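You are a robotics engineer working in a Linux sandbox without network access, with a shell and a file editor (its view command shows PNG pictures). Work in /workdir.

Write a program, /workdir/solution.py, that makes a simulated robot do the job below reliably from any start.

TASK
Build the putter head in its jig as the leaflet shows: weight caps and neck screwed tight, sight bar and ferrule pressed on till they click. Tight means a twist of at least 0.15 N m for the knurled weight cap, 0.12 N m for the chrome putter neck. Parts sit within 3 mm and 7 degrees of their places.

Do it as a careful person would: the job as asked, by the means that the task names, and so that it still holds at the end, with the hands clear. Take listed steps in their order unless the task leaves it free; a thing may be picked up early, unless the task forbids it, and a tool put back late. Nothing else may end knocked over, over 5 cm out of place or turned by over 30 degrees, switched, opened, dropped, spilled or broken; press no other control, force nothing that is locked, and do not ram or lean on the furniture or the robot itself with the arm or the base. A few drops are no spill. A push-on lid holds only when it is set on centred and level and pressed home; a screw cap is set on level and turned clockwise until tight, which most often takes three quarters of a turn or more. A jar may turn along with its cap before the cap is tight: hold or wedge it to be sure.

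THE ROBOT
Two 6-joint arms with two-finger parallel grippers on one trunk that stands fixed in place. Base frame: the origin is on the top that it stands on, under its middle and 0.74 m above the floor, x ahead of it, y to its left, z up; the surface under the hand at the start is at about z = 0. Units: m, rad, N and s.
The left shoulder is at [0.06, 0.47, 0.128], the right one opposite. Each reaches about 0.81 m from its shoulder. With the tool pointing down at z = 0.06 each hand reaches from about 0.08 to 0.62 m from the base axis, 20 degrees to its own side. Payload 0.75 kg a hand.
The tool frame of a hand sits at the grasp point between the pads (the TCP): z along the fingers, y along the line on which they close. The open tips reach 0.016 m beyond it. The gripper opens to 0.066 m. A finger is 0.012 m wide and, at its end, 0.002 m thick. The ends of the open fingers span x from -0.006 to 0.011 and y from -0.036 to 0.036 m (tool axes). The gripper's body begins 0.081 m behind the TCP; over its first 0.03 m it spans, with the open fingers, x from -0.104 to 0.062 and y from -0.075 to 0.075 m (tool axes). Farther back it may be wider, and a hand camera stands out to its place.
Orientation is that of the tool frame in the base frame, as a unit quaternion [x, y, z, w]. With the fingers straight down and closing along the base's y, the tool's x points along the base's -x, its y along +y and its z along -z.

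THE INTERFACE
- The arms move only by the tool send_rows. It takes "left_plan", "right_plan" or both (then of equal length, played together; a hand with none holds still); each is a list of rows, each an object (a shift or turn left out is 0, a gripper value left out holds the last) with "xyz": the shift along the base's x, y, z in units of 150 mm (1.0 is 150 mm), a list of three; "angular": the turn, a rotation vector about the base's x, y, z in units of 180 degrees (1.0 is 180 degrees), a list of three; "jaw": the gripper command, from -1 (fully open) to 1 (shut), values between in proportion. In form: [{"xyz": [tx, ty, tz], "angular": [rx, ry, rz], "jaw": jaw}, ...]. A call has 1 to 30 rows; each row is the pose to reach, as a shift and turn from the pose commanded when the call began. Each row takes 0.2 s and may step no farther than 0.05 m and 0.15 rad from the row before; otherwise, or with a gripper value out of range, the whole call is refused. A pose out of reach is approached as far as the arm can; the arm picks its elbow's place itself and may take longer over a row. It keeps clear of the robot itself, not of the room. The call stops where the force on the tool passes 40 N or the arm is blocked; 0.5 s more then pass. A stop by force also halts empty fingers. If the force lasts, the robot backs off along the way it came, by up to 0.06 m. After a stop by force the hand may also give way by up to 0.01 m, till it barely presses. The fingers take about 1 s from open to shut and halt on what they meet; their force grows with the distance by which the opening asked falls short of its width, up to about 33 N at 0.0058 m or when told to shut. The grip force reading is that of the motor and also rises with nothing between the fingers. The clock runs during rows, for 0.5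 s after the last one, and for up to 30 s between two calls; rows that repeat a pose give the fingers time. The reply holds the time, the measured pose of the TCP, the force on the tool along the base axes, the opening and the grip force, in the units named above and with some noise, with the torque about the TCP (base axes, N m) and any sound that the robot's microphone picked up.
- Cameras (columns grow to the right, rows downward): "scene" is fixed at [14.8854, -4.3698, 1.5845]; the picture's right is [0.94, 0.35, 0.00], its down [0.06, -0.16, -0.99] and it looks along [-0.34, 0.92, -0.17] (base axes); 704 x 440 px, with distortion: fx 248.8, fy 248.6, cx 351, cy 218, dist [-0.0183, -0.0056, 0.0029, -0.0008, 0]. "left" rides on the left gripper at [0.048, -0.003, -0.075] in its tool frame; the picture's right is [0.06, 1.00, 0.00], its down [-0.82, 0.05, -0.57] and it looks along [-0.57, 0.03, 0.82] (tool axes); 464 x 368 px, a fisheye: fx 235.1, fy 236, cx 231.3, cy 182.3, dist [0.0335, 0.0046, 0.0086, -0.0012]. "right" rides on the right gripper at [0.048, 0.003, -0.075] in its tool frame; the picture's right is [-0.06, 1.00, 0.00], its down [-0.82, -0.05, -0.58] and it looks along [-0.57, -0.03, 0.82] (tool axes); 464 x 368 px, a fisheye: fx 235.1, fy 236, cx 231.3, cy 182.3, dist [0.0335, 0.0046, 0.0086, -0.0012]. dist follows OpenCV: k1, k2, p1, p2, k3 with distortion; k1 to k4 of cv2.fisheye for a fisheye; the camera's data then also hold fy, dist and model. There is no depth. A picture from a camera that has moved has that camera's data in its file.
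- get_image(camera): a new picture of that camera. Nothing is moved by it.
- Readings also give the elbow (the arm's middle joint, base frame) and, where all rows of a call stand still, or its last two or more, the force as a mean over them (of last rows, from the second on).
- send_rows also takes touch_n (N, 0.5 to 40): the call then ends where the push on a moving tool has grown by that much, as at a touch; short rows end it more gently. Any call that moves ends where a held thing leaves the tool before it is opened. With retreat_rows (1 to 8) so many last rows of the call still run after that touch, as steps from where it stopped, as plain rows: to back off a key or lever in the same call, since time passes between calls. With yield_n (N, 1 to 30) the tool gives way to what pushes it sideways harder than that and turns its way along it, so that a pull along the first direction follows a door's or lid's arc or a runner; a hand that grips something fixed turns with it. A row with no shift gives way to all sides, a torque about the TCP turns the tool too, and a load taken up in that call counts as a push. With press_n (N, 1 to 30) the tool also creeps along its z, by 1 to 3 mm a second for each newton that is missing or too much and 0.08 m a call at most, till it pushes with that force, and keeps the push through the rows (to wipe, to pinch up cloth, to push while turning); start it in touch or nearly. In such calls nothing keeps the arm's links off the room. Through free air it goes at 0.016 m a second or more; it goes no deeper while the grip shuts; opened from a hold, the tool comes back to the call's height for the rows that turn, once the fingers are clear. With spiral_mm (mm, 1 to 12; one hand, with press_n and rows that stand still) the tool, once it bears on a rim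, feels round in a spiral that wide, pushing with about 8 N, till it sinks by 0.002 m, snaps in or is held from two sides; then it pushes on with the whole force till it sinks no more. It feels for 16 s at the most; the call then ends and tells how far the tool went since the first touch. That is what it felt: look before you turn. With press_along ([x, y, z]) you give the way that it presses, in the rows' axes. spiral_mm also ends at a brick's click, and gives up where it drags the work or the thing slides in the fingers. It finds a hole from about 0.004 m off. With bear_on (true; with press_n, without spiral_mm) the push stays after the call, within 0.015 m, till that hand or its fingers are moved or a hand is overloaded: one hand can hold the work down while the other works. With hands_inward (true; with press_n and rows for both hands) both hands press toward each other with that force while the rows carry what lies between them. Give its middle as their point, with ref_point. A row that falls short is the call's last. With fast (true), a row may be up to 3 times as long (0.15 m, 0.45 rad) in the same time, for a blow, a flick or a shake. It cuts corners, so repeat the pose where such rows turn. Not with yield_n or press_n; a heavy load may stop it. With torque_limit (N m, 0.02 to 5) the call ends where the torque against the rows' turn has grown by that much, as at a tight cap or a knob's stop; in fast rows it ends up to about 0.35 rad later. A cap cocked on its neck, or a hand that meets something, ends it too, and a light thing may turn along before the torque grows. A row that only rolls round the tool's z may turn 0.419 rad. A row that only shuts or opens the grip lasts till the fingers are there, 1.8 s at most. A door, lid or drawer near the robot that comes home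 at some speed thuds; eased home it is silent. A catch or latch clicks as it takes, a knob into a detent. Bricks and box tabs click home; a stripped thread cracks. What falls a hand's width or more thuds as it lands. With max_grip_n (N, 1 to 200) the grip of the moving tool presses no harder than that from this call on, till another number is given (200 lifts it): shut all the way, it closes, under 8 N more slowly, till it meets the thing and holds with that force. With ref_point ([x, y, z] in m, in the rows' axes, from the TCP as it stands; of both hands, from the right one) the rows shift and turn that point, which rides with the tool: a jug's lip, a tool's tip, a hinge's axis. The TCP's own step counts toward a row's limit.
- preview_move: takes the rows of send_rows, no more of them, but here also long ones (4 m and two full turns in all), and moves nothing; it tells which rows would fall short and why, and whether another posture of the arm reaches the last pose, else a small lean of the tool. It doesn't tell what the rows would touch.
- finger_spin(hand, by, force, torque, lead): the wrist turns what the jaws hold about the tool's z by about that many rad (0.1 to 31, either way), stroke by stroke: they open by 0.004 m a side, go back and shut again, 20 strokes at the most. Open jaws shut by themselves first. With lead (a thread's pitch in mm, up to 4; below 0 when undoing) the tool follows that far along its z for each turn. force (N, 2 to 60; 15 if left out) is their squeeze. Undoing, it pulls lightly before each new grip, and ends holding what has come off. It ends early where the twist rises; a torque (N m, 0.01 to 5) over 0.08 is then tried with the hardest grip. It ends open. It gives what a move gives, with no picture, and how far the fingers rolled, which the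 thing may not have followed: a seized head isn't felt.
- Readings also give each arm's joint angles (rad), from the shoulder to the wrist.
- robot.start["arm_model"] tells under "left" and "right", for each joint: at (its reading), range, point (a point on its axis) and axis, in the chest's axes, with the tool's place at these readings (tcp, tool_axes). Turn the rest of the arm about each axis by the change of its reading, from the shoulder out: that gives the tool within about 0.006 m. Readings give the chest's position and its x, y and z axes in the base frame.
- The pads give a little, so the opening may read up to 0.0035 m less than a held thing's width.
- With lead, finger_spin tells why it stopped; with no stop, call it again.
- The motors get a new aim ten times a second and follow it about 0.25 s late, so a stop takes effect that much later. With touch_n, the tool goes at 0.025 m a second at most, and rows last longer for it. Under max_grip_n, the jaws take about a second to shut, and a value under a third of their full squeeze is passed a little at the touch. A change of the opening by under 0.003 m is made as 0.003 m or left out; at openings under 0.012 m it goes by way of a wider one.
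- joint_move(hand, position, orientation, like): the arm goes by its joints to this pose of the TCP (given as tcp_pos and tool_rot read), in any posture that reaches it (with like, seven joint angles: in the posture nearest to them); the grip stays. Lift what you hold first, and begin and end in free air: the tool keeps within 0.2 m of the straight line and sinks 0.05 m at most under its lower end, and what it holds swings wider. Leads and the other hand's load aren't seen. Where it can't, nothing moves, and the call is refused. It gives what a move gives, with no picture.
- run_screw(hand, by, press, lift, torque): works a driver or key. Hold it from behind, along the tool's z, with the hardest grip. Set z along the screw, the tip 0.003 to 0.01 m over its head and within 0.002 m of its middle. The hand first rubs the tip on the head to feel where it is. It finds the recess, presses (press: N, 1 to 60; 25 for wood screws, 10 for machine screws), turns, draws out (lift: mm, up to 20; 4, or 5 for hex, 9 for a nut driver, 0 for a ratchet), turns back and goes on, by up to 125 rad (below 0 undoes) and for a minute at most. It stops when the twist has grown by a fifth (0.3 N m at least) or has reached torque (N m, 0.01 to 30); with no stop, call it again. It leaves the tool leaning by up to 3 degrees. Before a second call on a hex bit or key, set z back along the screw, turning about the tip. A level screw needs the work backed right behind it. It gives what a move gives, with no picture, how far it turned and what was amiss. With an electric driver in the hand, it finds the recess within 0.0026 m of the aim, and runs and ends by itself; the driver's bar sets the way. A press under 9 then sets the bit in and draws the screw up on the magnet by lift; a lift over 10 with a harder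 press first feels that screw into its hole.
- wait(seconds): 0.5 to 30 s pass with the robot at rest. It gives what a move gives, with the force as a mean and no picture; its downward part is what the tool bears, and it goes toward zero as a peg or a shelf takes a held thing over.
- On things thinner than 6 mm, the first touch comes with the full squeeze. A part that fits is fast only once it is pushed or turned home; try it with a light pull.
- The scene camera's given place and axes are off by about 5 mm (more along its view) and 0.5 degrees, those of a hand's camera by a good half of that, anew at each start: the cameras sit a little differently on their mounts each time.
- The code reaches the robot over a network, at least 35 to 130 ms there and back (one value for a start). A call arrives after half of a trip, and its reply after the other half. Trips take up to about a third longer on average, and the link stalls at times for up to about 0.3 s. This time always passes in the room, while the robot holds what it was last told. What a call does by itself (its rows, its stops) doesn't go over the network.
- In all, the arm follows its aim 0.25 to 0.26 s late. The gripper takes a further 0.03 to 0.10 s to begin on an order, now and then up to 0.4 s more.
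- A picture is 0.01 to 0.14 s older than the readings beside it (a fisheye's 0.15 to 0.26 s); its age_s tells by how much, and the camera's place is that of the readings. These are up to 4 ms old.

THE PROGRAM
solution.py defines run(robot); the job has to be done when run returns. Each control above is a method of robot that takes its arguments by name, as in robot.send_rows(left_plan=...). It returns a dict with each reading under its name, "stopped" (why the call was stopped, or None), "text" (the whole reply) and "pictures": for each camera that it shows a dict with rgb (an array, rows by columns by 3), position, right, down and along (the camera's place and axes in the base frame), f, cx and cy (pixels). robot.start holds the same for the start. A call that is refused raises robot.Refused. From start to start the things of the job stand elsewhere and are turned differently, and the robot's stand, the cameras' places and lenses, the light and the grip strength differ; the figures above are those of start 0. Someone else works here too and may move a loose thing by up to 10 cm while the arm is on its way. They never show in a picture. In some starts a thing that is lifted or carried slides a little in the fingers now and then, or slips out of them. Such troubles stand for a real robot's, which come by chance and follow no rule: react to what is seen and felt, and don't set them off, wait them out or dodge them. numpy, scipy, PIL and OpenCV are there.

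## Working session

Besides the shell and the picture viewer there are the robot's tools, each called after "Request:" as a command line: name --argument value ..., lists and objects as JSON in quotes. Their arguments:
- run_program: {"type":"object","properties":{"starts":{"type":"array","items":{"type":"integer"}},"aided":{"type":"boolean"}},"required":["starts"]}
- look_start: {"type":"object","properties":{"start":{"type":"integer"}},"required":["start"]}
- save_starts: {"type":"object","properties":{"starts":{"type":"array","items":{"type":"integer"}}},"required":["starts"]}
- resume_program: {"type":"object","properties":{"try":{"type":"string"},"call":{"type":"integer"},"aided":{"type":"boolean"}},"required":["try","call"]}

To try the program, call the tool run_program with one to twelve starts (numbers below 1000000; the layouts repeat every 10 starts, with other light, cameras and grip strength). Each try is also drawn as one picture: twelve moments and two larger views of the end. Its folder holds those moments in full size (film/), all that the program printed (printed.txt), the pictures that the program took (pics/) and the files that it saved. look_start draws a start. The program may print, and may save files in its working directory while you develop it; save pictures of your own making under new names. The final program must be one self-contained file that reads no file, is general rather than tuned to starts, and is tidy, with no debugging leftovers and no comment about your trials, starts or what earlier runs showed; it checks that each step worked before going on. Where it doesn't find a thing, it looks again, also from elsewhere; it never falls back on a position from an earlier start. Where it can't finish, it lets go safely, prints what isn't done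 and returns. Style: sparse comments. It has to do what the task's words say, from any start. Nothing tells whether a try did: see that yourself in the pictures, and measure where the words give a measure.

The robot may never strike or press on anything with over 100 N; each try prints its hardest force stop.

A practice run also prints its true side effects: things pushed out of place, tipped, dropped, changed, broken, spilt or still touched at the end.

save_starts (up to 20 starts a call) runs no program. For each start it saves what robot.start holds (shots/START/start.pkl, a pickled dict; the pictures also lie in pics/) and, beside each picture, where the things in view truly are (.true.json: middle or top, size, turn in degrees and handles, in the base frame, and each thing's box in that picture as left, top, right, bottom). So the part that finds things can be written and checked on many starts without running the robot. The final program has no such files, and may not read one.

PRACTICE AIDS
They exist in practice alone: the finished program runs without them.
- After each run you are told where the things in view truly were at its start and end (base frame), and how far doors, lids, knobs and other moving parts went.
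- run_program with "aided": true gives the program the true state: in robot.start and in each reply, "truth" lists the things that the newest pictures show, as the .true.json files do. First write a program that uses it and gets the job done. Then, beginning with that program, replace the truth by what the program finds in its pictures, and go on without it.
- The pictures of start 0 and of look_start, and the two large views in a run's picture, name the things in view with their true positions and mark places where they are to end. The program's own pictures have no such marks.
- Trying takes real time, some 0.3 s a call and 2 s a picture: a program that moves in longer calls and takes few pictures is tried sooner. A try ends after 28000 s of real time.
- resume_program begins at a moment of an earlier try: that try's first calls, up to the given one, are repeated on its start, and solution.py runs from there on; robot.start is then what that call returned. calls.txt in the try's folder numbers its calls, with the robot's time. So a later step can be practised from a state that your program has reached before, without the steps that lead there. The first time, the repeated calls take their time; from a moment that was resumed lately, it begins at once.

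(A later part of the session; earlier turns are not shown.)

```bash
cd /workdir; cat src/a_geom.py src/b_models.py
```

```text
"""Builds the putter head in its jig, guided by fitting part models to the cameras' pictures."""
import cv2
import numpy as np
from scipy.ndimage import gaussian_filter1d
from scipy.spatial.transform import Rotation

MM = 1e-3
DEG = np.pi / 180
UP = np.array([0.0, 0.0, 1.0])


# ---------------------------------------------------------------- poses

def rot(vec):
    return Rotation.from_rotvec(vec).as_matrix()


def rotvec(R):
    return Rotation.from_matrix(R).as_rotvec()


def orthogonal(R):
    u, _, v = np.linalg.svd(R)
    return u @ v


def pose(p=(0, 0, 0), R=None):
    T = np.eye(4)
    T[:3, 3] = p
    if R is not None:
        T[:3, :3] = R
    return T


def flat(x, y, z=0.0, yaw=0.0):
    return pose((x, y, z), rot(UP * yaw))


def at_mm(x, y, z=0.0, yaw=0.0):
    return flat(x * MM, y * MM, z * MM, yaw * DEG)


def inv(T):
    return pose(-T[:3, :3].T @ T[:3, 3], T[:3, :3].T)


def apply(T, P):
    return np.asarray(P) @ T[:3, :3].T + T[:3, 3]


def nudged(T, d):
    """T shifted by d[:3] and turned about its own origin by d[3:], in the parent's axes."""
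    return pose(T[:3, 3] + d[:3], rot(d[3:]) @ T[:3, :3])


def gap(A, B):
    """The nudge that takes B to A."""
    return np.r_[A[:3, 3] - B[:3, 3], rotvec(A[:3, :3] @ B[:3, :3].T)]


def raised(T, dz):
    return pose(T[:3, 3] + UP * dz, T[:3, :3])


def yaw_of(T):
    return np.arctan2(T[1, 0] - T[0, 1], T[0, 0] + T[1, 1])


def tilt_of(T):
    return np.arccos(np.clip(T[2, 2], -1, 1))


def wrap(a):
    return (a + np.pi) % (2 * np.pi) - np.pi


def norm(v):
    return np.linalg.norm(v, axis=-1)


def unit(v):
    return v / (norm(v)[..., None] + 1e-12)


# ---------------------------------------------------------------- solids (sizes in mm)

class Prism:
    """A convex solid between two polygons with matching corners."""

    def __init__(self, low, high, colour):
        low, high = np.array(low, float) * MM, np.array(high, float) * MM
        self.colour = self.wall = colour
        corners = np.vstack([low, high])
        self.centre = (corners.min(0) + corners.max(0)) / 2
        self.radius = norm(corners - self.centre).max()
        nxt = np.roll(np.arange(len(low)), -1)
        normals = np.vstack([np.cross(low[nxt] - low + high[nxt] - high, high - low)]
                            + [np.cross(p, p[nxt]).sum(0) for p in (low, high)])
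        on_face = np.vstack([low, low[0], high[0]])
        normals = unit(normals * np.sign((normals * (on_face - corners.mean(0))).sum(1))[:, None])
        self.normals, self.offsets = normals, (normals * on_face).sum(1)
        self.starts, self.ends = np.vstack([low, high, low]), np.vstack([low[nxt], high[nxt], high])

    def edges(self, eye):
        return self.starts, self.ends

    def distance(self, P):
        return (P @ self.normals.T - self.offsets).max(-1)

    def hit(self, eye, rays):
        rate = rays @ self.normals.T
        rate[np.abs(rate) < 1e-9] = 1e-9
        t = (self.offsets - self.normals @ eye) / rate
        enter = np.where(rate < 0, t, -np.inf)
        face = enter.argmax(1)
        near = enter[np.arange(len(t)), face]
        far = np.where(rate > 0, t, np.inf).min(1)
        return np.where((near < far) & (near > 0), near, np.inf), self.normals[face]


class Cylinder:
    """An upright cylinder, or with a top radius a blunt cone."""

    def __init__(self, x, y, r, z0, z1, colour, wall=None, top=None):
        top = r if top is None else top
        self.colour, self.wall = colour, wall or colour
        self.centre = np.array([x, y, (z0 + z1) / 2]) * MM
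        self.r, self.half, self.taper = (r + top) / 2 * MM, (z1 - z0) / 2 * MM, (top - r) / (z1 - z0)
        self.radius = np.hypot(max(r, top) * MM, self.half)

    def edges(self, eye):
        e = eye - self.centre
        side = np.arccos(np.clip((self.r + self.taper * e[2]) / max(norm(e[:2]), 1e-9), -1, 1))
        a = np.r_[np.linspace(0, 2 * np.pi, 49), np.arctan2(e[1], e[0]) + np.array([side, -side])]
        ring = np.c_[np.cos(a), np.sin(a), 0 * a]
        low, high = (self.centre + (self.r + self.taper * z) * ring + UP * z for z in (-self.half, self.half))
        return np.vstack([low[:48], high[:48], low[49:]]), np.vstack([low[1:49], high[1:49], high[49:]])

    def distance(self, P):
        e = P - self.centre
        z = np.clip(e[..., 2], -self.half, self.half)
        return np.maximum(norm(e[..., :2]) - self.r - self.taper * z, np.abs(e[..., 2]) - self.half)

    def hit(self, eye, rays):
        e = eye - self.centre
        dz = np.where(np.abs(rays[:, 2]) < 1e-9, 1e-9, rays[:, 2])
        r, dr = self.r + self.taper * e[2], self.taper * dz
        a = (rays[:, :2] ** 2).sum(1) - dr * dr + 1e-12
        b = rays[:, :2] @ e[:2] - r * dr
        disc = b * b - a * (e[:2] @ e[:2] - r * r)
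        root = np.sqrt(np.maximum(disc, 0))
        cap_in, cap_out = (-np.sign(dz) * self.half - e[2]) / dz, (np.sign(dz) * self.half - e[2]) / dz
        wall_in, wall_out = (-b - root) / a, (root - b) / a
        wall_in[(a < 0) & (dr < 0)], wall_out[(a < 0) & (dr > 0)] = -np.inf, np.inf
        near, far = np.maximum(wall_in, cap_in), np.minimum(wall_out, cap_out)
        normal = (e + rays * near[:, None]) * [1 / self.r, 1 / self.r, 0]
        normal[cap_in > wall_in] = -np.sign(dz[cap_in > wall_in, None]) * UP
        return np.where((disc > 0) & (near < far) & (near > 0), near, np.inf), normal


def slab(outline, z0, z1, colour, top=None):
    top = outline if top is None else top
    return Prism([(x, y, z0) for x, y in outline], [(x, y, z1) for x, y in top], colour)


def rect(x0, x1, y0, y1):
    return [(x0, y0), (x1, y0), (x1, y1), (x0, y1)]


def box(x0, x1, y0, y1, z0, z1, colour):
    return slab(rect(x0, x1, y0, y1), z0, z1, colour)


def tongue(x0, x1, y0, y1, r0, r1):
    """A rectangle whose two corners at y1 are rounded."""
    a = np.linspace(0, np.pi / 2, 6)
    return ([(x0, y0), (x1, y0)] + [(x1 - r1 + r1 * np.cos(t), y1 - r1 + r1 * np.sin(t)) for t in a]
            + [(x0 + r0 - r0 * np.sin(t), y1 - r0 + r0 * np.cos(t)) for t in a])


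def mirrored(outline, sign):
    return [(sign * x, y) for x, y in outline]


class Body:
    """Solids with a pose: in the world, or in the frame of its parent."""

    def __init__(self, name, solids, T=None, parent=None):
        self.name, self.solids, self.parent = name, solids, parent
        self.T = np.eye(4) if T is None else T
        self.corners = np.vstack([np.zeros((0, 3))] + [s.edges(UP)[0][::1 if isinstance(s, Prism) else 6] for s in solids])

    def world(self):
        return self.T if self.parent is None else self.parent.world() @ self.T

    def place(self, T):
        self.T = T if self.parent is None else inv(self.parent.world()) @ T

    def attach(self, parent):
        T = self.world()
        self.parent = parent
        self.place(T)

    def distance(self, P):
        local = apply(inv(self.world()), P)
        return np.min([s.distance(local) for s in self.solids], axis=0)

    def middle(self):
        return apply(self.world(), (self.corners.min(0) + self.corners.max(0)) / 2)

    def rides_on(self, other):
        return self is other or (self.parent is not None and self.parent.rides_on(other))


def cast(bodies, eye, rays):
    """Range, colour, upward part of the normal and body index of what each ray meets first."""
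    n = len(rays)
    depth = np.where(rays[:, 2] < -1e-3, -eye[2] / np.minimum(rays[:, 2], -1e-3), 9.0)
    colour, facing, owner = np.tile(np.array(TABLE, float), (n, 1)), np.ones(n), np.full(n, -1)
    for k, body in enumerate(bodies):
        if not body.solids:
            continue
        T = body.world()
        e, d = apply(inv(T), eye), rays @ T[:3, :3]
        to = np.array([s.centre for s in body.solids]) - e
        reach = (to ** 2).sum(1) - np.array([s.radius for s in body.solids]) ** 2
        close = (to @ d.T) > np.where(reach > 0, np.sqrt(np.abs(reach)), -9)[:, None]
        for solid, row in zip(body.solids, close):
            idx = np.flatnonzero(row)
            if len(idx):
                t, normal = solid.hit(e, d[idx])
                won = t < depth[idx]
                idx = idx[won]
                depth[idx], owner[idx], facing[idx] = t[won], k, normal[won] @ T[2, :3]
                colour[idx] = np.where(normal[won, 2:] == 0, solid.wall, solid.colour)
    return depth, colour, facing, owner


# ---------------------------------------------------------------- the kit (mm; +y is the putter's rear)

TABLE, WOOD, STEEL, BASE = (88, 130, 105), (210, 175, 122), (198, 204, 211), (74, 73, 73)
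NYLON, WHITE, BLACK, HOLE = (245, 245, 236), (250, 250, 244), (66, 66, 72), (26, 26, 30)
BLUE, ORANGE, RED, DARK_RED = (52, 110, 205), (238, 128, 48), (205, 45, 45), (105, 14, 18)
BRASS, GREY, FINGER, JET = (138, 106, 40), (122, 120, 120), (40, 43, 42), (36, 34, 36)
MIRROR = (-1, -1, -1)
VAGUE = ("leaflet", "knuckle")
ROUND = ("brass ring", "red ring", "weight cap", "neck", "ferrule")
GLOSSY = (*ROUND, "face insert")

JIG_TOP, BAR_TOP, WING_TOP, PLATE_THICK = 14.0, 20.0, 4.0, 6.0
STUD_X, STUD_Y, STUD_TOP = 39.0, 32.1, 27.0
PIN_X, PIN_Y, PIN_TOP, NECK_STUD_TOP = 45.0, -34.0, 27.0, 35.0
POCKET_Y, SLOT_Y = -34.6, -45.85
NECK_SHOULDER, NECK_TOP = 42.3, 62.0


def jig_solids():
    solids = [box(-98.6, 98.6, -78, 78, 0, 2.5, BASE), box(-79.85, 79.85, -74.75, 74.75, 2.5, 13.1, STEEL)]
    blocks = [(rect(37, 53.1, -54.5, -45), rect(37, 53.1, -54.5, -48.5)), (rect(31, 47.1, 54.9, 64.8), rect(31, 47.1, 58.6, 64.8))]
    blocks += [(rect(56.6, 65.7, y - 8.1, y + 8.1), rect(59.4, 65.7, y - 8.1, y + 8.1)) for y in (-29.9, 25)]
    for s in (1, -1):
        for foot, top in blocks:
            foot, top = mirrored(foot, s), mirrored(top, s)
            solids += [slab(foot, 13.1, 19, NYLON), slab(foot, 19, 22.3, NYLON, top)]
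        solids.append(Cylinder(s * 14.8, 35, 3.8, 13.1, 19.1, NYLON))
    return solids


def frame_solids():
    slot, pocket, top = (SLOT_Y - 2.45, SLOT_Y + 2.45), (POCKET_Y - 5.5, POCKET_Y + 5.5), BAR_TOP + 0.4
    solids = [box(-33.7, 33.7, slot[1], pocket[0], 0, top, BLACK), box(-33.7, 33.7, pocket[1], -25.3, 0, top, BLACK),
              box(-33.7, 33.7, -50, slot[1], 0, 3, BLACK), box(-22, 22, -25.3, 3, 0, WING_TOP, BLACK),
              box(-6.7, 6.7, -25.3, 42.5, 0, BAR_TOP - 0.15, BLACK), box(-20.7, 20.7, *pocket, 0, BAR_TOP - 5, HOLE)]
    for s in (1, -1):
        solids += [slab(mirrored(outline, s), 0, top, BLACK) for outline in (
            rect(33.7, 56, -50, -25.3), rect(29.3, 33.7, -50, slot[0]), rect(20.7, 33.7, *pocket))]
        solids += [slab(mirrored(tongue(22, 56, -25.3, 50, 13, 13), s), 0, WING_TOP, BLACK),
                   Cylinder(s * STUD_X, STUD_Y, 3, WING_TOP, STUD_TOP - 0.9, GREY),
                   Cylinder(s * PIN_X, PIN_Y, 3, BAR_TOP, (NECK_STUD_TOP if s > 0 else PIN_TOP) - 0.9, GREY)]
    return solids


def plate_solids():
    solids = [box(-56, 56, -9, 9, 0, PLATE_THICK, WHITE), slab(tongue(-17, 17, 9, 79, 8, 8), 0, PLATE_THICK, WHITE)]
    for s in (1, -1):
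        solids += [Cylinder(s * PIN_X, 0, 3.45, 1, PLATE_THICK + 0.05, (110, 100, 85)),
                   box(s * 6.7 - 1.3, s * 6.7 + 1.3, 19, 71, PLATE_THICK, 8.4, WHITE)]
    return solids


def ring_solids(colour):
    return [Cylinder(0, 0, 12.75, 0, 8, colour, MIRROR), Cylinder(0, 0, 4.0, 7, 8.05, MIRROR)]


def cap_solids():
    return [Cylinder(0, 0, 11.9, 0, 10.8, GREY, MIRROR, 11.5)]


def neck_solids():
    hexagon = [(9.2 * np.sin(a), 9.2 * np.cos(a)) for a in np.arange(6) * np.pi / 3]
    return [slab(hexagon, 0, 12, MIRROR), Cylinder(0, 0, 8, 12, NECK_SHOULDER, (75, 75, 78), MIRROR, 6.1),
            Cylinder(0, 0, 3.95, NECK_SHOULDER, NECK_TOP - 0.5, (85, 85, 88), MIRROR)]


def finger_solids(s):
    def section(x0, x1, y0, y1, z):
        return [(x, s * y, z) for x, y in rect(x0, x1, y0, y1)]
    finger = [Prism(section(-2.2, 7.7, 0, 1.7, 16.15), section(-18.8, 17, 4.5, 21.4, -30), FINGER)]
    knuckle = [Prism(section(-27, 16, 4, 28, -30), section(-45, 16, 8, 50, -72), FINGER),
               box(10, 27.5, *sorted((6 * s, 30 * s)), -66, -41, FINGER)]
    return finger, knuckle


class Kit:
    """Everything on the table, each part where the kit holds it."""

    def __init__(self):
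        self.jig = Body("jig", jig_solids())
        self.frame = Body("frame", frame_solids())
        self.board = Body("peg board", [box(-115, 115, -87.5, 87.5, 0, 8, WOOD)]
                          + [Cylinder(x, y, 2.5, 8, 15, WOOD) for x in (-90, -30, 30, 90) for y in (-57.5, 2.5)])
        self.rest = Body("plate rest", [box(-50, 50, -95, 95, 0, 8, WOOD), box(-42.4, 42.4, -84, -66, 8, 16, WOOD)])
        self.leaflet = Body("leaflet", [slab(rect(-210, 210, -97, 97), 0, 265, WHITE, rect(-210, 210, 43, 47))])

        def on_board(name, solids, x, y, yaw=0):
            return Body(name, solids, at_mm(x, y, 8, yaw), self.board)
        self.brass = [on_board("brass ring", ring_solids(BRASS), x, -57.5) for x in (-30, -90)]
        self.red = [on_board("red ring", ring_solids(DARK_RED), x, -57.5) for x in (90, 30)]
        self.caps = [on_board("weight cap", cap_solids(), x, 2.5) for x in (-90, -30)]
        self.neck = on_board("neck", neck_solids(), 30, 2.5)
        self.ferrule = on_board("ferrule", [Cylinder(0, 0, 6.6, 0, 15, JET, MIRROR)], 90, 2.5)
        self.damper = on_board("damper", [box(-19.8, 19.8, -4.8, 4.8, 0.5, 13.6, BLUE)], -55, 62.5)
        self.bar = on_board("sight bar", [box(-5, 5, -26.9, 26.9, 0, 10.1, RED), box(-1.2, 1.2, -25, 25, 9, 10.2, WHITE)], 50, 62.5, 90)
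        self.insert = Body("face insert", [box(-32.9, 32.9, -1.85, 1.85, 0, 23, ORANGE)], at_mm(0, -75, 8), self.rest)
        self.plate = Body("crown plate", plate_solids(), at_mm(0, -25, 16.3), self.rest)
        self.stands = [self.jig, self.frame, self.board, self.rest]
        self.bodies = self.stands + [*self.brass, *self.red, *self.caps, self.neck, self.ferrule, self.damper, self.bar,
                                     self.insert, self.plate]

    def family(self, body):
        return [b for b in self.bodies if b.rides_on(body)]
```

```bash
cd /workdir; cat src/c_see.py
```

```text
# ---------------------------------------------------------------- pictures

def camera_pose(pic):
    return pose(pic["position"], orthogonal(np.c_[pic["right"], pic["down"], pic["along"]]))


class View:
    """A picture, with its camera as a body."""

    def __init__(self, pic, camera):
        self.camera = camera
        self.rgb = pic["rgb"].astype(np.float32)
        self.size = np.array(self.rgb.shape[1::-1])
        self.f = np.array([pic["f"], pic.get("fy", pic["f"])])
        self.c = np.array([pic["cx"], pic["cy"]])
        self.dist = np.array(pic.get("dist", np.zeros(5)), float)
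        self.fisheye = pic.get("model") == "fisheye"
        r, g, b = self.rgb[::3, ::3].reshape(-1, 3).T
        green = (g > 1.15 * r) & (g > 1.05 * b) & (g > 50)
        self.gain = np.ones(3)
        if green.sum() > 200:
            seen = np.array([np.median(c[green]) for c in (r, g, b)]) / TABLE
            self.gain = seen[1] * (seen / seen[1]) ** 0.5

    def bent(self, angle):
        k, a2 = self.dist, angle * angle
        return angle * (1 + a2 * (k[0] + a2 * (k[1] + a2 * (k[2] + a2 * k[3]))))

    def distorted(self, xy):
        k1, k2, p1, p2, k3 = self.dist
        x, y = xy[..., 0], xy[..., 1]
        r2 = np.minimum(x * x + y * y, 4.0)
        radial = 1 + r2 * (k1 + r2 * (k2 + r2 * k3))
        return np.stack([x * radial + 2 * p1 * x * y + p2 * (r2 + 2 * x * x),
                         y * radial + p1 * (r2 + 2 * y * y) + 2 * p2 * x * y], -1)

    def project(self, P):
        Q = apply(inv(self.camera.world()), P)
        if self.fisheye:
            r = norm(Q[..., :2]) + 1e-12
            xy = Q[..., :2] * (self.bent(np.minimum(np.arctan2(r, Q[..., 2]), 1.7)) / r)[..., None]
        else:
            xy = self.distorted(Q[..., :2] / np.maximum(Q[..., 2:], 1e-3))
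        return xy * self.f + self.c

    def rays(self, uv):
        xy = (uv - self.c) / self.f
        if self.fisheye:
            r = norm(xy) + 1e-12
            angle = r.copy()
            for _ in range(6):
                angle *= r / self.bent(angle)
            d = np.c_[xy * (np.sin(angle) / r)[:, None], np.cos(angle)]
        else:
            plain = xy.copy()
            for _ in range(6):
                plain += xy - self.distorted(plain)
            d = unit(np.c_[plain, np.ones(len(xy))])
        return d @ self.camera.world()[:3, :3].T

    def eye(self):
        return self.camera.world()[:3, 3]

    def inside(self, uv, margin=5):
        ok = ((uv > margin) & (uv < self.size - 1 - margin)).all(-1)
        return ok & (norm(uv - self.c) < 1.12 * self.f[0] - margin) if self.fisheye else ok

    def sample(self, uv, image=None):
        image = self.rgb if image is None else image
        return cv2.remap(image, uv.astype(np.float32), None, cv2.INTER_LINEAR, borderMode=cv2.BORDER_REPLICATE)

    def predict(self, bodies, uv):
        _, colour, facing, owner = cast(bodies, self.eye(), self.rays(uv))
        return colour * (SIDE_SHADE + (1 - SIDE_SHADE) * np.maximum(facing, 0))[:, None], owner


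SIDE_SHADE = 0.68
TAPS = np.arange(-3.75, 4, 0.5)
WINDOW = np.exp(-0.5 * (TAPS / 2.0) ** 2)
WINDOW /= WINDOW.sum()
ANY_STEP = np.tanh(TAPS / 0.9) * WINDOW / np.sqrt(np.tanh(TAPS / 0.9) ** 2 @ WINDOW)


class Edges:
    """Points on the visible edges of some bodies, each with the colours expected across it."""

    def __init__(self, view, scene, bodies, spacing=3.0, most=450):
        self.view, self.bodies = view, bodies
        eye = view.eye()
        found = [self.points(body, scene, eye, spacing, most) for body in bodies]
        self.which = np.concatenate([np.full(len(f[0]), k) for k, f in enumerate(found)])
        self.local, self.along, self.solid = (np.concatenate([f[i] for f in found]) for i in range(3))
        uv, self.normal = self.pixels()
        taps = (uv[:, None] + TAPS[:, None] * self.normal[:, None]).reshape(-1, 2)
        colours, owner = view.predict(scene, taps)
        colours, owner = colours.reshape(-1, len(TAPS), 3), owner.reshape(-1, len(TAPS))
        mid = len(TAPS) // 2
        keep = norm(colours[:, mid] - colours[:, mid - 1]) > 8
        keep &= ~np.isin(owner, [k for k, b in enumerate(scene) if b.name in VAGUE]).any(1)
        self.shiny = (colours[:, mid - 2:mid + 2, 0] < 0).any(1)
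        self.colours = gaussian_filter1d(np.where(colours < 0, GREY, colours), 1.6, axis=1, mode="nearest")
        for name in ("which", "local", "along", "solid", "normal", "colours", "shiny"):
            setattr(self, name, getattr(self, name)[keep])

    def points(self, body, scene, eye, spacing, most):
        T = body.world()
        lines = [s.edges(apply(inv(T), eye)) for s in body.solids]
        a, b = np.vstack([l[0] for l in lines]), np.vstack([l[1] for l in lines])
        solid = np.concatenate([np.full(len(l[0]), k) for k, l in enumerate(lines)])
        marks = np.linspace(0, 1, 5)[:, None, None]
        length = norm(np.diff(self.view.project(apply(T, a + marks * (b - a))), axis=0)).sum(0)
        ends = np.cumsum(length)
        run = np.arange(spacing / 2, ends[-1], spacing)
        line = np.searchsorted(ends, run)
        local = b[line] + (a - b)[line] * ((ends[line] - run) / length[line])[:, None]
        P = apply(T, local)
        keep = np.flatnonzero(self.view.inside(self.view.project(P)))
        to = P[keep] - eye
        keep = keep[cast(scene, eye, unit(to))[0] > norm(to) - 0.3 * MM]
        if len(keep) > most:
            keep = keep[np.linspace(0, len(keep) - 1, most).astype(int)]
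        return local[keep], unit(b - a)[line[keep]], solid[line[keep]]

    def world(self, local=None):
        local = self.local if local is None else local
        P = np.empty_like(local)
        for k, body in enumerate(self.bodies):
            P[self.which == k] = apply(body.world(), local[self.which == k])
        return P

    def pixels(self):
        uv = self.view.project(self.world())
        t = unit(self.view.project(self.world(self.local + 1e-5 * self.along)) - uv)
        return uv, np.c_[-t[:, 1], t[:, 0]]

    def match(self, reach):
        """How well each edge's colours fit the picture at each shift along its normal."""
        self.uv, _ = self.pixels()
        self.shifts = np.arange(-reach, reach + 0.25, 0.5)
        offsets = np.arange(TAPS[0] - reach, TAPS[-1] + reach + 0.25, 0.5)
        seen = self.view.sample(self.uv[:, None] + offsets[:, None] * self.normal[:, None])
        seen = np.lib.stride_tricks.sliding_window_view(seen, len(TAPS), axis=1)
        want = np.minimum(self.colours * self.view.gain, 252).transpose(0, 2, 1)
        want_mean, seen_mean = want @ WINDOW, seen @ WINDOW
        want = want - want_mean[..., None]
        want_power = (want ** 2 @ WINDOW).sum(-1)[:, None] + 1.0
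        seen_power = ((seen ** 2) @ WINDOW - seen_mean ** 2).sum(-1)
        common = np.maximum(np.einsum("nsck,nck->ns", seen, want * WINDOW), 0)
        self.shape = common ** 2 / (want_power * (seen_power + 12.0))
        strength = np.log(np.maximum(common / want_power, 1e-3))
        tone = np.log(seen_mean + 25) - np.log(want_mean + 25)[:, None]
        bright = tone.mean(-1)
        hue = norm(tone - bright[..., None])
        odd = (strength / 1.1) ** 2 + (bright / np.where(bright < 0, 0.55, 0.35)) ** 2 + (hue / 0.25) ** 2
        self.score = self.shape ** 2 * np.exp(-0.5 * odd)
        self.weight = np.minimum(1.0, 0.25 + np.sqrt(want_power[:, 0]) / 40)
        wild = self.shiny | np.array([b.name in GLOSSY for b in self.bodies])[self.which]
        self.shape[wild] = ((seen[wild] @ ANY_STEP) ** 2).sum(-1) / (seen_power[wild] + 40.0)
        self.score[wild], self.weight[wild] = 0.8 * self.shape[wild] ** 2, 0.7

    def peaks(self, expected, spread):
        """The shift of the best match near the expected one, and its score."""
        rows = np.arange(len(self.score))
        inner = self.score[:, 1:-1]
        top = (inner >= self.score[:, :-2]) & (inner >= self.score[:, 2:])
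        near = np.exp(-0.5 * ((self.shifts[1:-1] - expected[:, None]) / spread) ** 2)
        j = (inner * top * near).argmax(1) + 1
        lo, mid, hi = (self.shape[rows, j + k] for k in (-1, 0, 1))
        fine = np.clip(0.5 * (hi - lo) / np.maximum(2 * mid - lo - hi, 1e-6), -1, 1)
        return self.shifts[j] + 0.5 * fine, self.score[rows, j] * top[rows, j - 1]

    def riding(self, mover):
        """For each edge: 1 where it moves with the mover, -1 where the camera does, else 0."""
        return (np.array([b.rides_on(mover) for b in self.bodies], float) - self.view.camera.rides_on(mover))[self.which]

    def slopes(self, mover):
        """Pixels along each normal for a nudge of the mover, in its parent's axes."""
        P = self.world()
        uv = self.view.project(P)
        g = np.stack([((self.view.project(P + 1e-6 * e) - uv) * self.normal).sum(1) for e in np.eye(3)], 1) / 1e-6
        axes = np.eye(3) if mover.parent is None else mover.parent.world()[:3, :3]
        return np.c_[g @ axes, np.cross(P - mover.world()[:3, 3], g) @ axes] * self.riding(mover)[:, None]

    def agreement(self):
        """The share of the edges that the picture shows in their places."""
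        self.match(2)
        shift, score = self.peaks(np.zeros(len(self.uv)), 1.0)
        return self.weight @ (np.minimum(1, score / 0.4) * np.exp(-0.5 * (shift / 0.9) ** 2)) / (self.weight.sum() + 3)


def sigma(x=0, y=0, z=0, rx=0, ry=0, rz=0):
    """The covariance of a nudge, from deviations in mm and degrees."""
    return np.diag((np.array([x * MM, y * MM, z * MM, rx * DEG, ry * DEG, rz * DEG]) + 1e-6) ** 2)


class Match:
    """A body's fitted pose, the share of edges that agree with it, and the covariance left."""

    def __init__(self, T, share, spread):
        self.T, self.share, self.spread = T, share, spread


def fit(view, scene, bodies, mover, spread, start=None, reaches=(4, 2, 2)):
    """The pose of the mover, near its present one, at which the bodies' edges best match the picture."""
    home, stiffness = mover.T, np.linalg.inv(spread)
    mover.T = home if start is None else start
    for reach in reaches:
        edges = Edges(view, scene, bodies, 3.0 if reach < 4 else 4.0)
        if len(edges.local) < 5:
            mover.T = home
            return Match(home, 0.0, spread)
        edges.match(reach + 1)
        J, drift, x = edges.slopes(mover), gap(mover.T, home), np.zeros(6)
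        for width in np.geomspace(reach, max(0.6, reach / 5), 7):
            shift, score = edges.peaks(J @ x, 1.5 * width)
            w = edges.weight * score / (1 + ((shift - J @ x) / width) ** 2) ** 2 / max(0.7, width) ** 2
            left = np.linalg.inv((J.T * w) @ J + stiffness)
            x = left @ (J.T @ (w * shift) - stiffness @ drift)
        mover.T = nudged(mover.T, x)
    match, mover.T = Match(mover.T, edges.agreement(), left), home
    return match


def slide_search(view, scene, bodies, mover, nudges, keep=1):
    """The poses of the mover, out of the given nudges, at which the bodies' edges best meet the picture."""
    edges = Edges(view, scene, bodies, 4.0, 160)
    if len(edges.local) < 5:
        return []
    want = np.log(np.minimum(edges.colours[:, [2, -3]] * view.gain, 252) + 25)
    step = want[:, 1] - want[:, 0]
    image = np.log(cv2.GaussianBlur(view.rgb, (0, 0), 1.2) + 25)
    axes = np.eye(3) if mover.parent is None else mover.parent.world()[:3, :3]
    P, pivot, sign = edges.world(), mover.world()[:3, 3], edges.riding(mover)[:, None]
    scores = []
    for chunk in np.array_split(nudges, len(nudges) // 400 + 1):
        turn, shift = rot(chunk[:, 3:] @ axes.T), chunk[:, :3] @ axes.T
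        ahead = (P - pivot) @ turn.transpose(0, 2, 1) + pivot + shift[:, None]
        back = (P - pivot - shift[:, None]) @ turn + pivot
        uv = view.project(np.where(sign > 0, ahead, np.where(sign < 0, back, P)))
        a, b = (view.sample(uv + s * edges.normal, image) for s in (-2.5, 2.5))
        contrast = np.clip(((b - a) * step).sum(-1) / ((step ** 2).sum(-1) + 0.02), 0, 1)
        wrong = ((a - want[:, 0]) ** 2 + (b - want[:, 1]) ** 2).sum(-1)
        score = np.where(edges.shiny, 0.5 * np.minimum(1, norm(b - a) / 0.4), contrast * np.exp(-wrong))
        scores.append((score * view.inside(uv, 2)).sum(1))
    scores, best = np.concatenate(scores), []
    for _ in range(keep):
        k = scores.argmax()
        best.append(nudged(mover.T, nudges[k]))
        scores[(np.abs(nudges - nudges[k]) <= 0.16 * np.ptp(nudges, axis=0)).all(1)] = -1
    return best


def best_fit(view, scene, bodies, mover, spread, nudges, reaches=(4, 2, 2), loyalty=0.08):
    """The fit from the mover's present pose, unless one from among the nudges is clearly better."""
    near = fit(view, scene, bodies, mover, spread, None, reaches)
    far = [fit(view, scene, bodies, mover, spread, T, reaches) for T in slide_search(view, scene, bodies, mover, nudges, 2)]
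    return max([near] + far, key=lambda m: m.share + loyalty * (m is near))


def grid(x=0, y=0, z=0, rx=0, ry=0, rz=0):
    """All nudges from spans (half width, step) in mm and degrees."""
    spans = [np.arange(-s[0], s[0] + 1e-6, s[1]) if s else np.zeros(1) for s in (x, y, z, rx, ry, rz)]
    return np.stack(np.meshgrid(*spans), -1).reshape(-1, 6) * [MM, MM, MM, DEG, DEG, DEG]
```

```bash
cd /workdir; cat src/d_find.py
```

```text
# ---------------------------------------------------------------- finding things anywhere

def tones(rgb):
    """Brightness and two hues, scaled so that 1 is a telling difference."""
    r, g, b = np.moveaxis(np.log(np.asarray(rgb, np.float32) + 20), -1, 0)
    return np.stack([(r + g + b) / 3 / 0.4, (r - g) / 0.16, (b - g) / 0.2], -1)


def alike(a, b):
    return np.exp(-0.5 * ((a - b) ** 2).sum(-1)).astype(np.float32)


class Plan:
    """A picture redrawn as seen from straight above, true to scale at one height."""

    def __init__(self, view, hiders, centre, half, step, z=0.0, known=None):
        self.view, self.step, self.z = view, step, z
        self.corner = np.asarray(centre[:2]) - half
        n = np.round(2 * np.broadcast_to(half, 2) / step).astype(int)
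        x, y = np.meshgrid(self.corner[0] + step * np.arange(n[0]), self.corner[1] + step * np.arange(n[1]))
        P = np.stack([x, y, np.full_like(x, z)], -1)
        uv = view.project(P)
        ahead = unit(P - view.eye()) @ view.camera.world()[:3, 2]
        self.seen = view.inside(uv, 2) & (ahead > (0.2 if view.fisheye else 0.5))
        self.seen[self.seen] = cast(hiders, view.eye(), unit(P[self.seen] - view.eye()))[3] < 0
        blur = max(0.5, 0.4 * step * view.f[0] / max(view.eye()[2] - z, 0.05))
        self.tones = tones(view.sample(uv, cv2.GaussianBlur(view.rgb, (0, 0), blur)) / view.gain)
        self.odd = self.seen.astype(np.float32)
        if known:
            expected = view.predict(known, uv[self.seen])[0]
            self.odd[self.seen] = (1 - alike(self.tones[self.seen], tones(np.abs(expected)))) * (expected[:, 0] > 0)
            self.odd = cv2.morphologyEx(self.odd, cv2.MORPH_OPEN, np.ones((3, 3)))

    def like(self, colour):
        return self.odd if colour == MIRROR else alike(self.tones, tones(colour)) * (0.2 * self.seen + 0.8 * self.odd)

    def green(self):
        bright, red, blue = np.moveaxis(self.tones - tones(TABLE), -1, 0)
        return self.seen & (np.abs(red) < 1.2) & (np.abs(blue) < 1.2) & (np.abs(bright) < 1.5)

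    def pick(self, image, P):
        uv = ((P[..., :2] - self.corner) / self.step).astype(np.float32)
        return cv2.remap(image.astype(np.float32), uv, None, cv2.INTER_LINEAR)


def stencil(bodies, step):
    """Masks by colour of some bodies seen from above, about the first one's origin; None is their surround."""
    origin = bodies[0].world()[:3, 3] * [1, 1, 0]
    reach = max(norm(apply(b.world(), b.corners)[:, :2] - origin[:2]).max() for b in bodies)
    rim = max(2, round(0.15 * reach / step))
    n = int(reach / step) + rim + 1
    x, y = np.meshgrid(*2 * [np.arange(-n, n + 1) * step])
    _, colour, _, owner = cast(bodies, origin + 3 * UP, unit(np.c_[x.ravel(), y.ravel(), np.full(x.size, -3.0)]))
    body = (owner >= 0).reshape(x.shape)
    masks = {None: (cv2.dilate(body.astype(np.uint8), np.ones((2 * rim + 1,) * 2)) > 0) & ~body}
    for c in np.unique(colour[owner >= 0], axis=0):
        mask = (colour == c).all(1).reshape(x.shape) & body
        if mask.sum() > 0.015 * body.sum():
            masks[tuple(c)] = mask
    return {c: m.astype(np.float32) / m.sum() ** 0.5 for c, m in masks.items()}


def sightings(plan, bodies, turns, count):
    """The likeliest poses of the first body, turned about the vertical and slid from where it is."""
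    masks = stencil(bodies, plan.step)
    maps = {c: plan.like(c) for c in masks if c}
    main = max(maps, key=lambda c: masks[c].sum())
    maps[None] = (plan.seen * (1 - np.clip(2 * maps[main], 0, 1))).astype(np.float32)
    size = len(masks[None])
    scores = []
    for turn in turns:
        M = cv2.getRotationMatrix2D((size // 2, size // 2), -turn / DEG, 1)
        shares = {c: cv2.filter2D(maps[c] + np.float32(0.2) * ~plan.seen, -1, cv2.warpAffine(m, M, m.shape), borderType=0) / m.sum()
                  for c, m in masks.items()}
        scores.append(sum(masks[c].sum() * np.log(np.maximum(share, 0) + 0.1) for c, share in shares.items()))
    scores, home, found = np.array(scores), bodies[0].world(), []
    for _ in range(count):
        k, row, col = np.unravel_index(scores.argmax(), scores.shape)
        found.append(pose(np.r_[plan.corner + plan.step * np.array([col, row]), home[2, 3]], rot(UP * turns[k]) @ home[:3, :3]))
        near = size // 5 + 1
        scores[np.abs(wrap(turns - turns[k])) < 0.6, max(0, row - near):row + near, max(0, col - near):col + near] = -np.inf
    return found


def leaflet_pose(plans, work):
    """Where a tent of the leaflet's size, facing the work, best covers the paper seen on the green table."""
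    maps = []
    for plan in plans:
        green = cv2.morphologyEx(plan.green().astype(np.uint8), cv2.MORPH_OPEN, np.ones((5, 5)))
        if green.sum() < 500:
            continue
        table = cv2.fillConvexPoly(np.zeros_like(green), cv2.convexHull(cv2.findNonZero(green)), 1)
        bright, red, blue = np.moveaxis(plan.tones - tones((190, 186, 175)), -1, 0)
        paper = plan.seen & (table > 0) & (bright > -1.8) & (np.abs(red) < 0.9) & (np.abs(blue) < 0.9)
        maps.append((plan, cv2.GaussianBlur(paper - 1.5 * plan.green(), (0, 0), 1.5)))

    def scores(places, n):
        u, v = (a.ravel() for a in np.meshgrid((np.arange(2 * n) + 0.5) / n - 1, (np.arange(n) + 0.5) / n))
        P = np.vstack([np.c_[0.21 * u, s * 0.097 * (1 - v), 0 * v] for s in (1, -1)]
                      + [np.c_[0 * u + s * 0.21, 0.097 * u * (1 - v), 0 * v] for s in (1, -1)])
        P += np.outer(np.tile(v, 4), [0, 0.045, 0.265])
        area = np.vstack([np.outer(0 * u + 0.42, [0, s * 0.265, 0.097 - s * 0.045]) for s in (1, -1)]
                         + [np.outer(0.194 * (1 - v), [s * 0.265, 0, 0]) for s in (1, -1)]) / len(u)
        turn = rot(UP * places[:, 2:]).transpose(0, 2, 1)
        P, area = P @ turn + np.c_[places[:, :2], 0 * places[:, 0]][:, None], area @ turn
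        total = 0
        for plan, image in maps:
            to = P - plan.view.eye()
            ground = plan.view.eye() + to * (plan.view.eye()[2] / np.maximum(-to[..., 2:], 1e-3))
            total = total + (plan.pick(image, ground) * np.maximum(-(area * to).sum(-1), 0) / norm(to) ** 3).sum(1)
        return total

    if not maps:
        return None, 0.0
    best = np.array([0.35, 0.0, 0.0])
    for n, spans in ((4, ((400, 25), (550, 50), (90, 10))), (8, ((40, 8), (64, 16), (10, 2.5))), (14, ((9, 3), (16, 4), (3, 1)))):
        places = best + grid(x=spans[0], y=spans[1], rz=spans[2])[:, [0, 1, 5]]
        behind = np.sin(places[:, 2]) * (work[0] - places[:, 0]) < np.cos(places[:, 2]) * (work[1] - places[:, 1])
        places[behind, 2] += np.pi
        score = np.concatenate([scores(chunk, n) for chunk in np.array_split(places, len(places) // 500 + 1)])
        best = places[score.argmax()]
    return flat(best[0], best[1], 0, best[2]), score.max()


def presence(view, scene, body):
    """The share of a body's pixels that look more like it than like the scene without it."""
    uv = view.project(apply(body.world(), body.corners))
    uv = np.stack(np.meshgrid(*np.linspace(uv.min(0), uv.max(0), 40).T), -1).reshape(-1, 2)
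    colour, owner = view.predict([body] + scene, uv)
    mine = (owner == 0) & view.inside(uv, 1)
    if mine.sum() < 20:
        return 0.0
    seen, behind = tones(view.sample(uv[mine][None])[0] / view.gain), view.predict(scene, uv[mine])[0]
    absent = np.where(behind[:, 0] < 0, 1.5, norm(seen - tones(np.abs(behind))))
    there = np.where(colour[mine, 0] < 0, 1.0, np.minimum(norm(seen - tones(np.abs(colour[mine]))), 5))
    return np.mean(1 / (1 + np.exp(np.clip(2 * (there - np.minimum(absent, 4.5)), -9, 9))))
```

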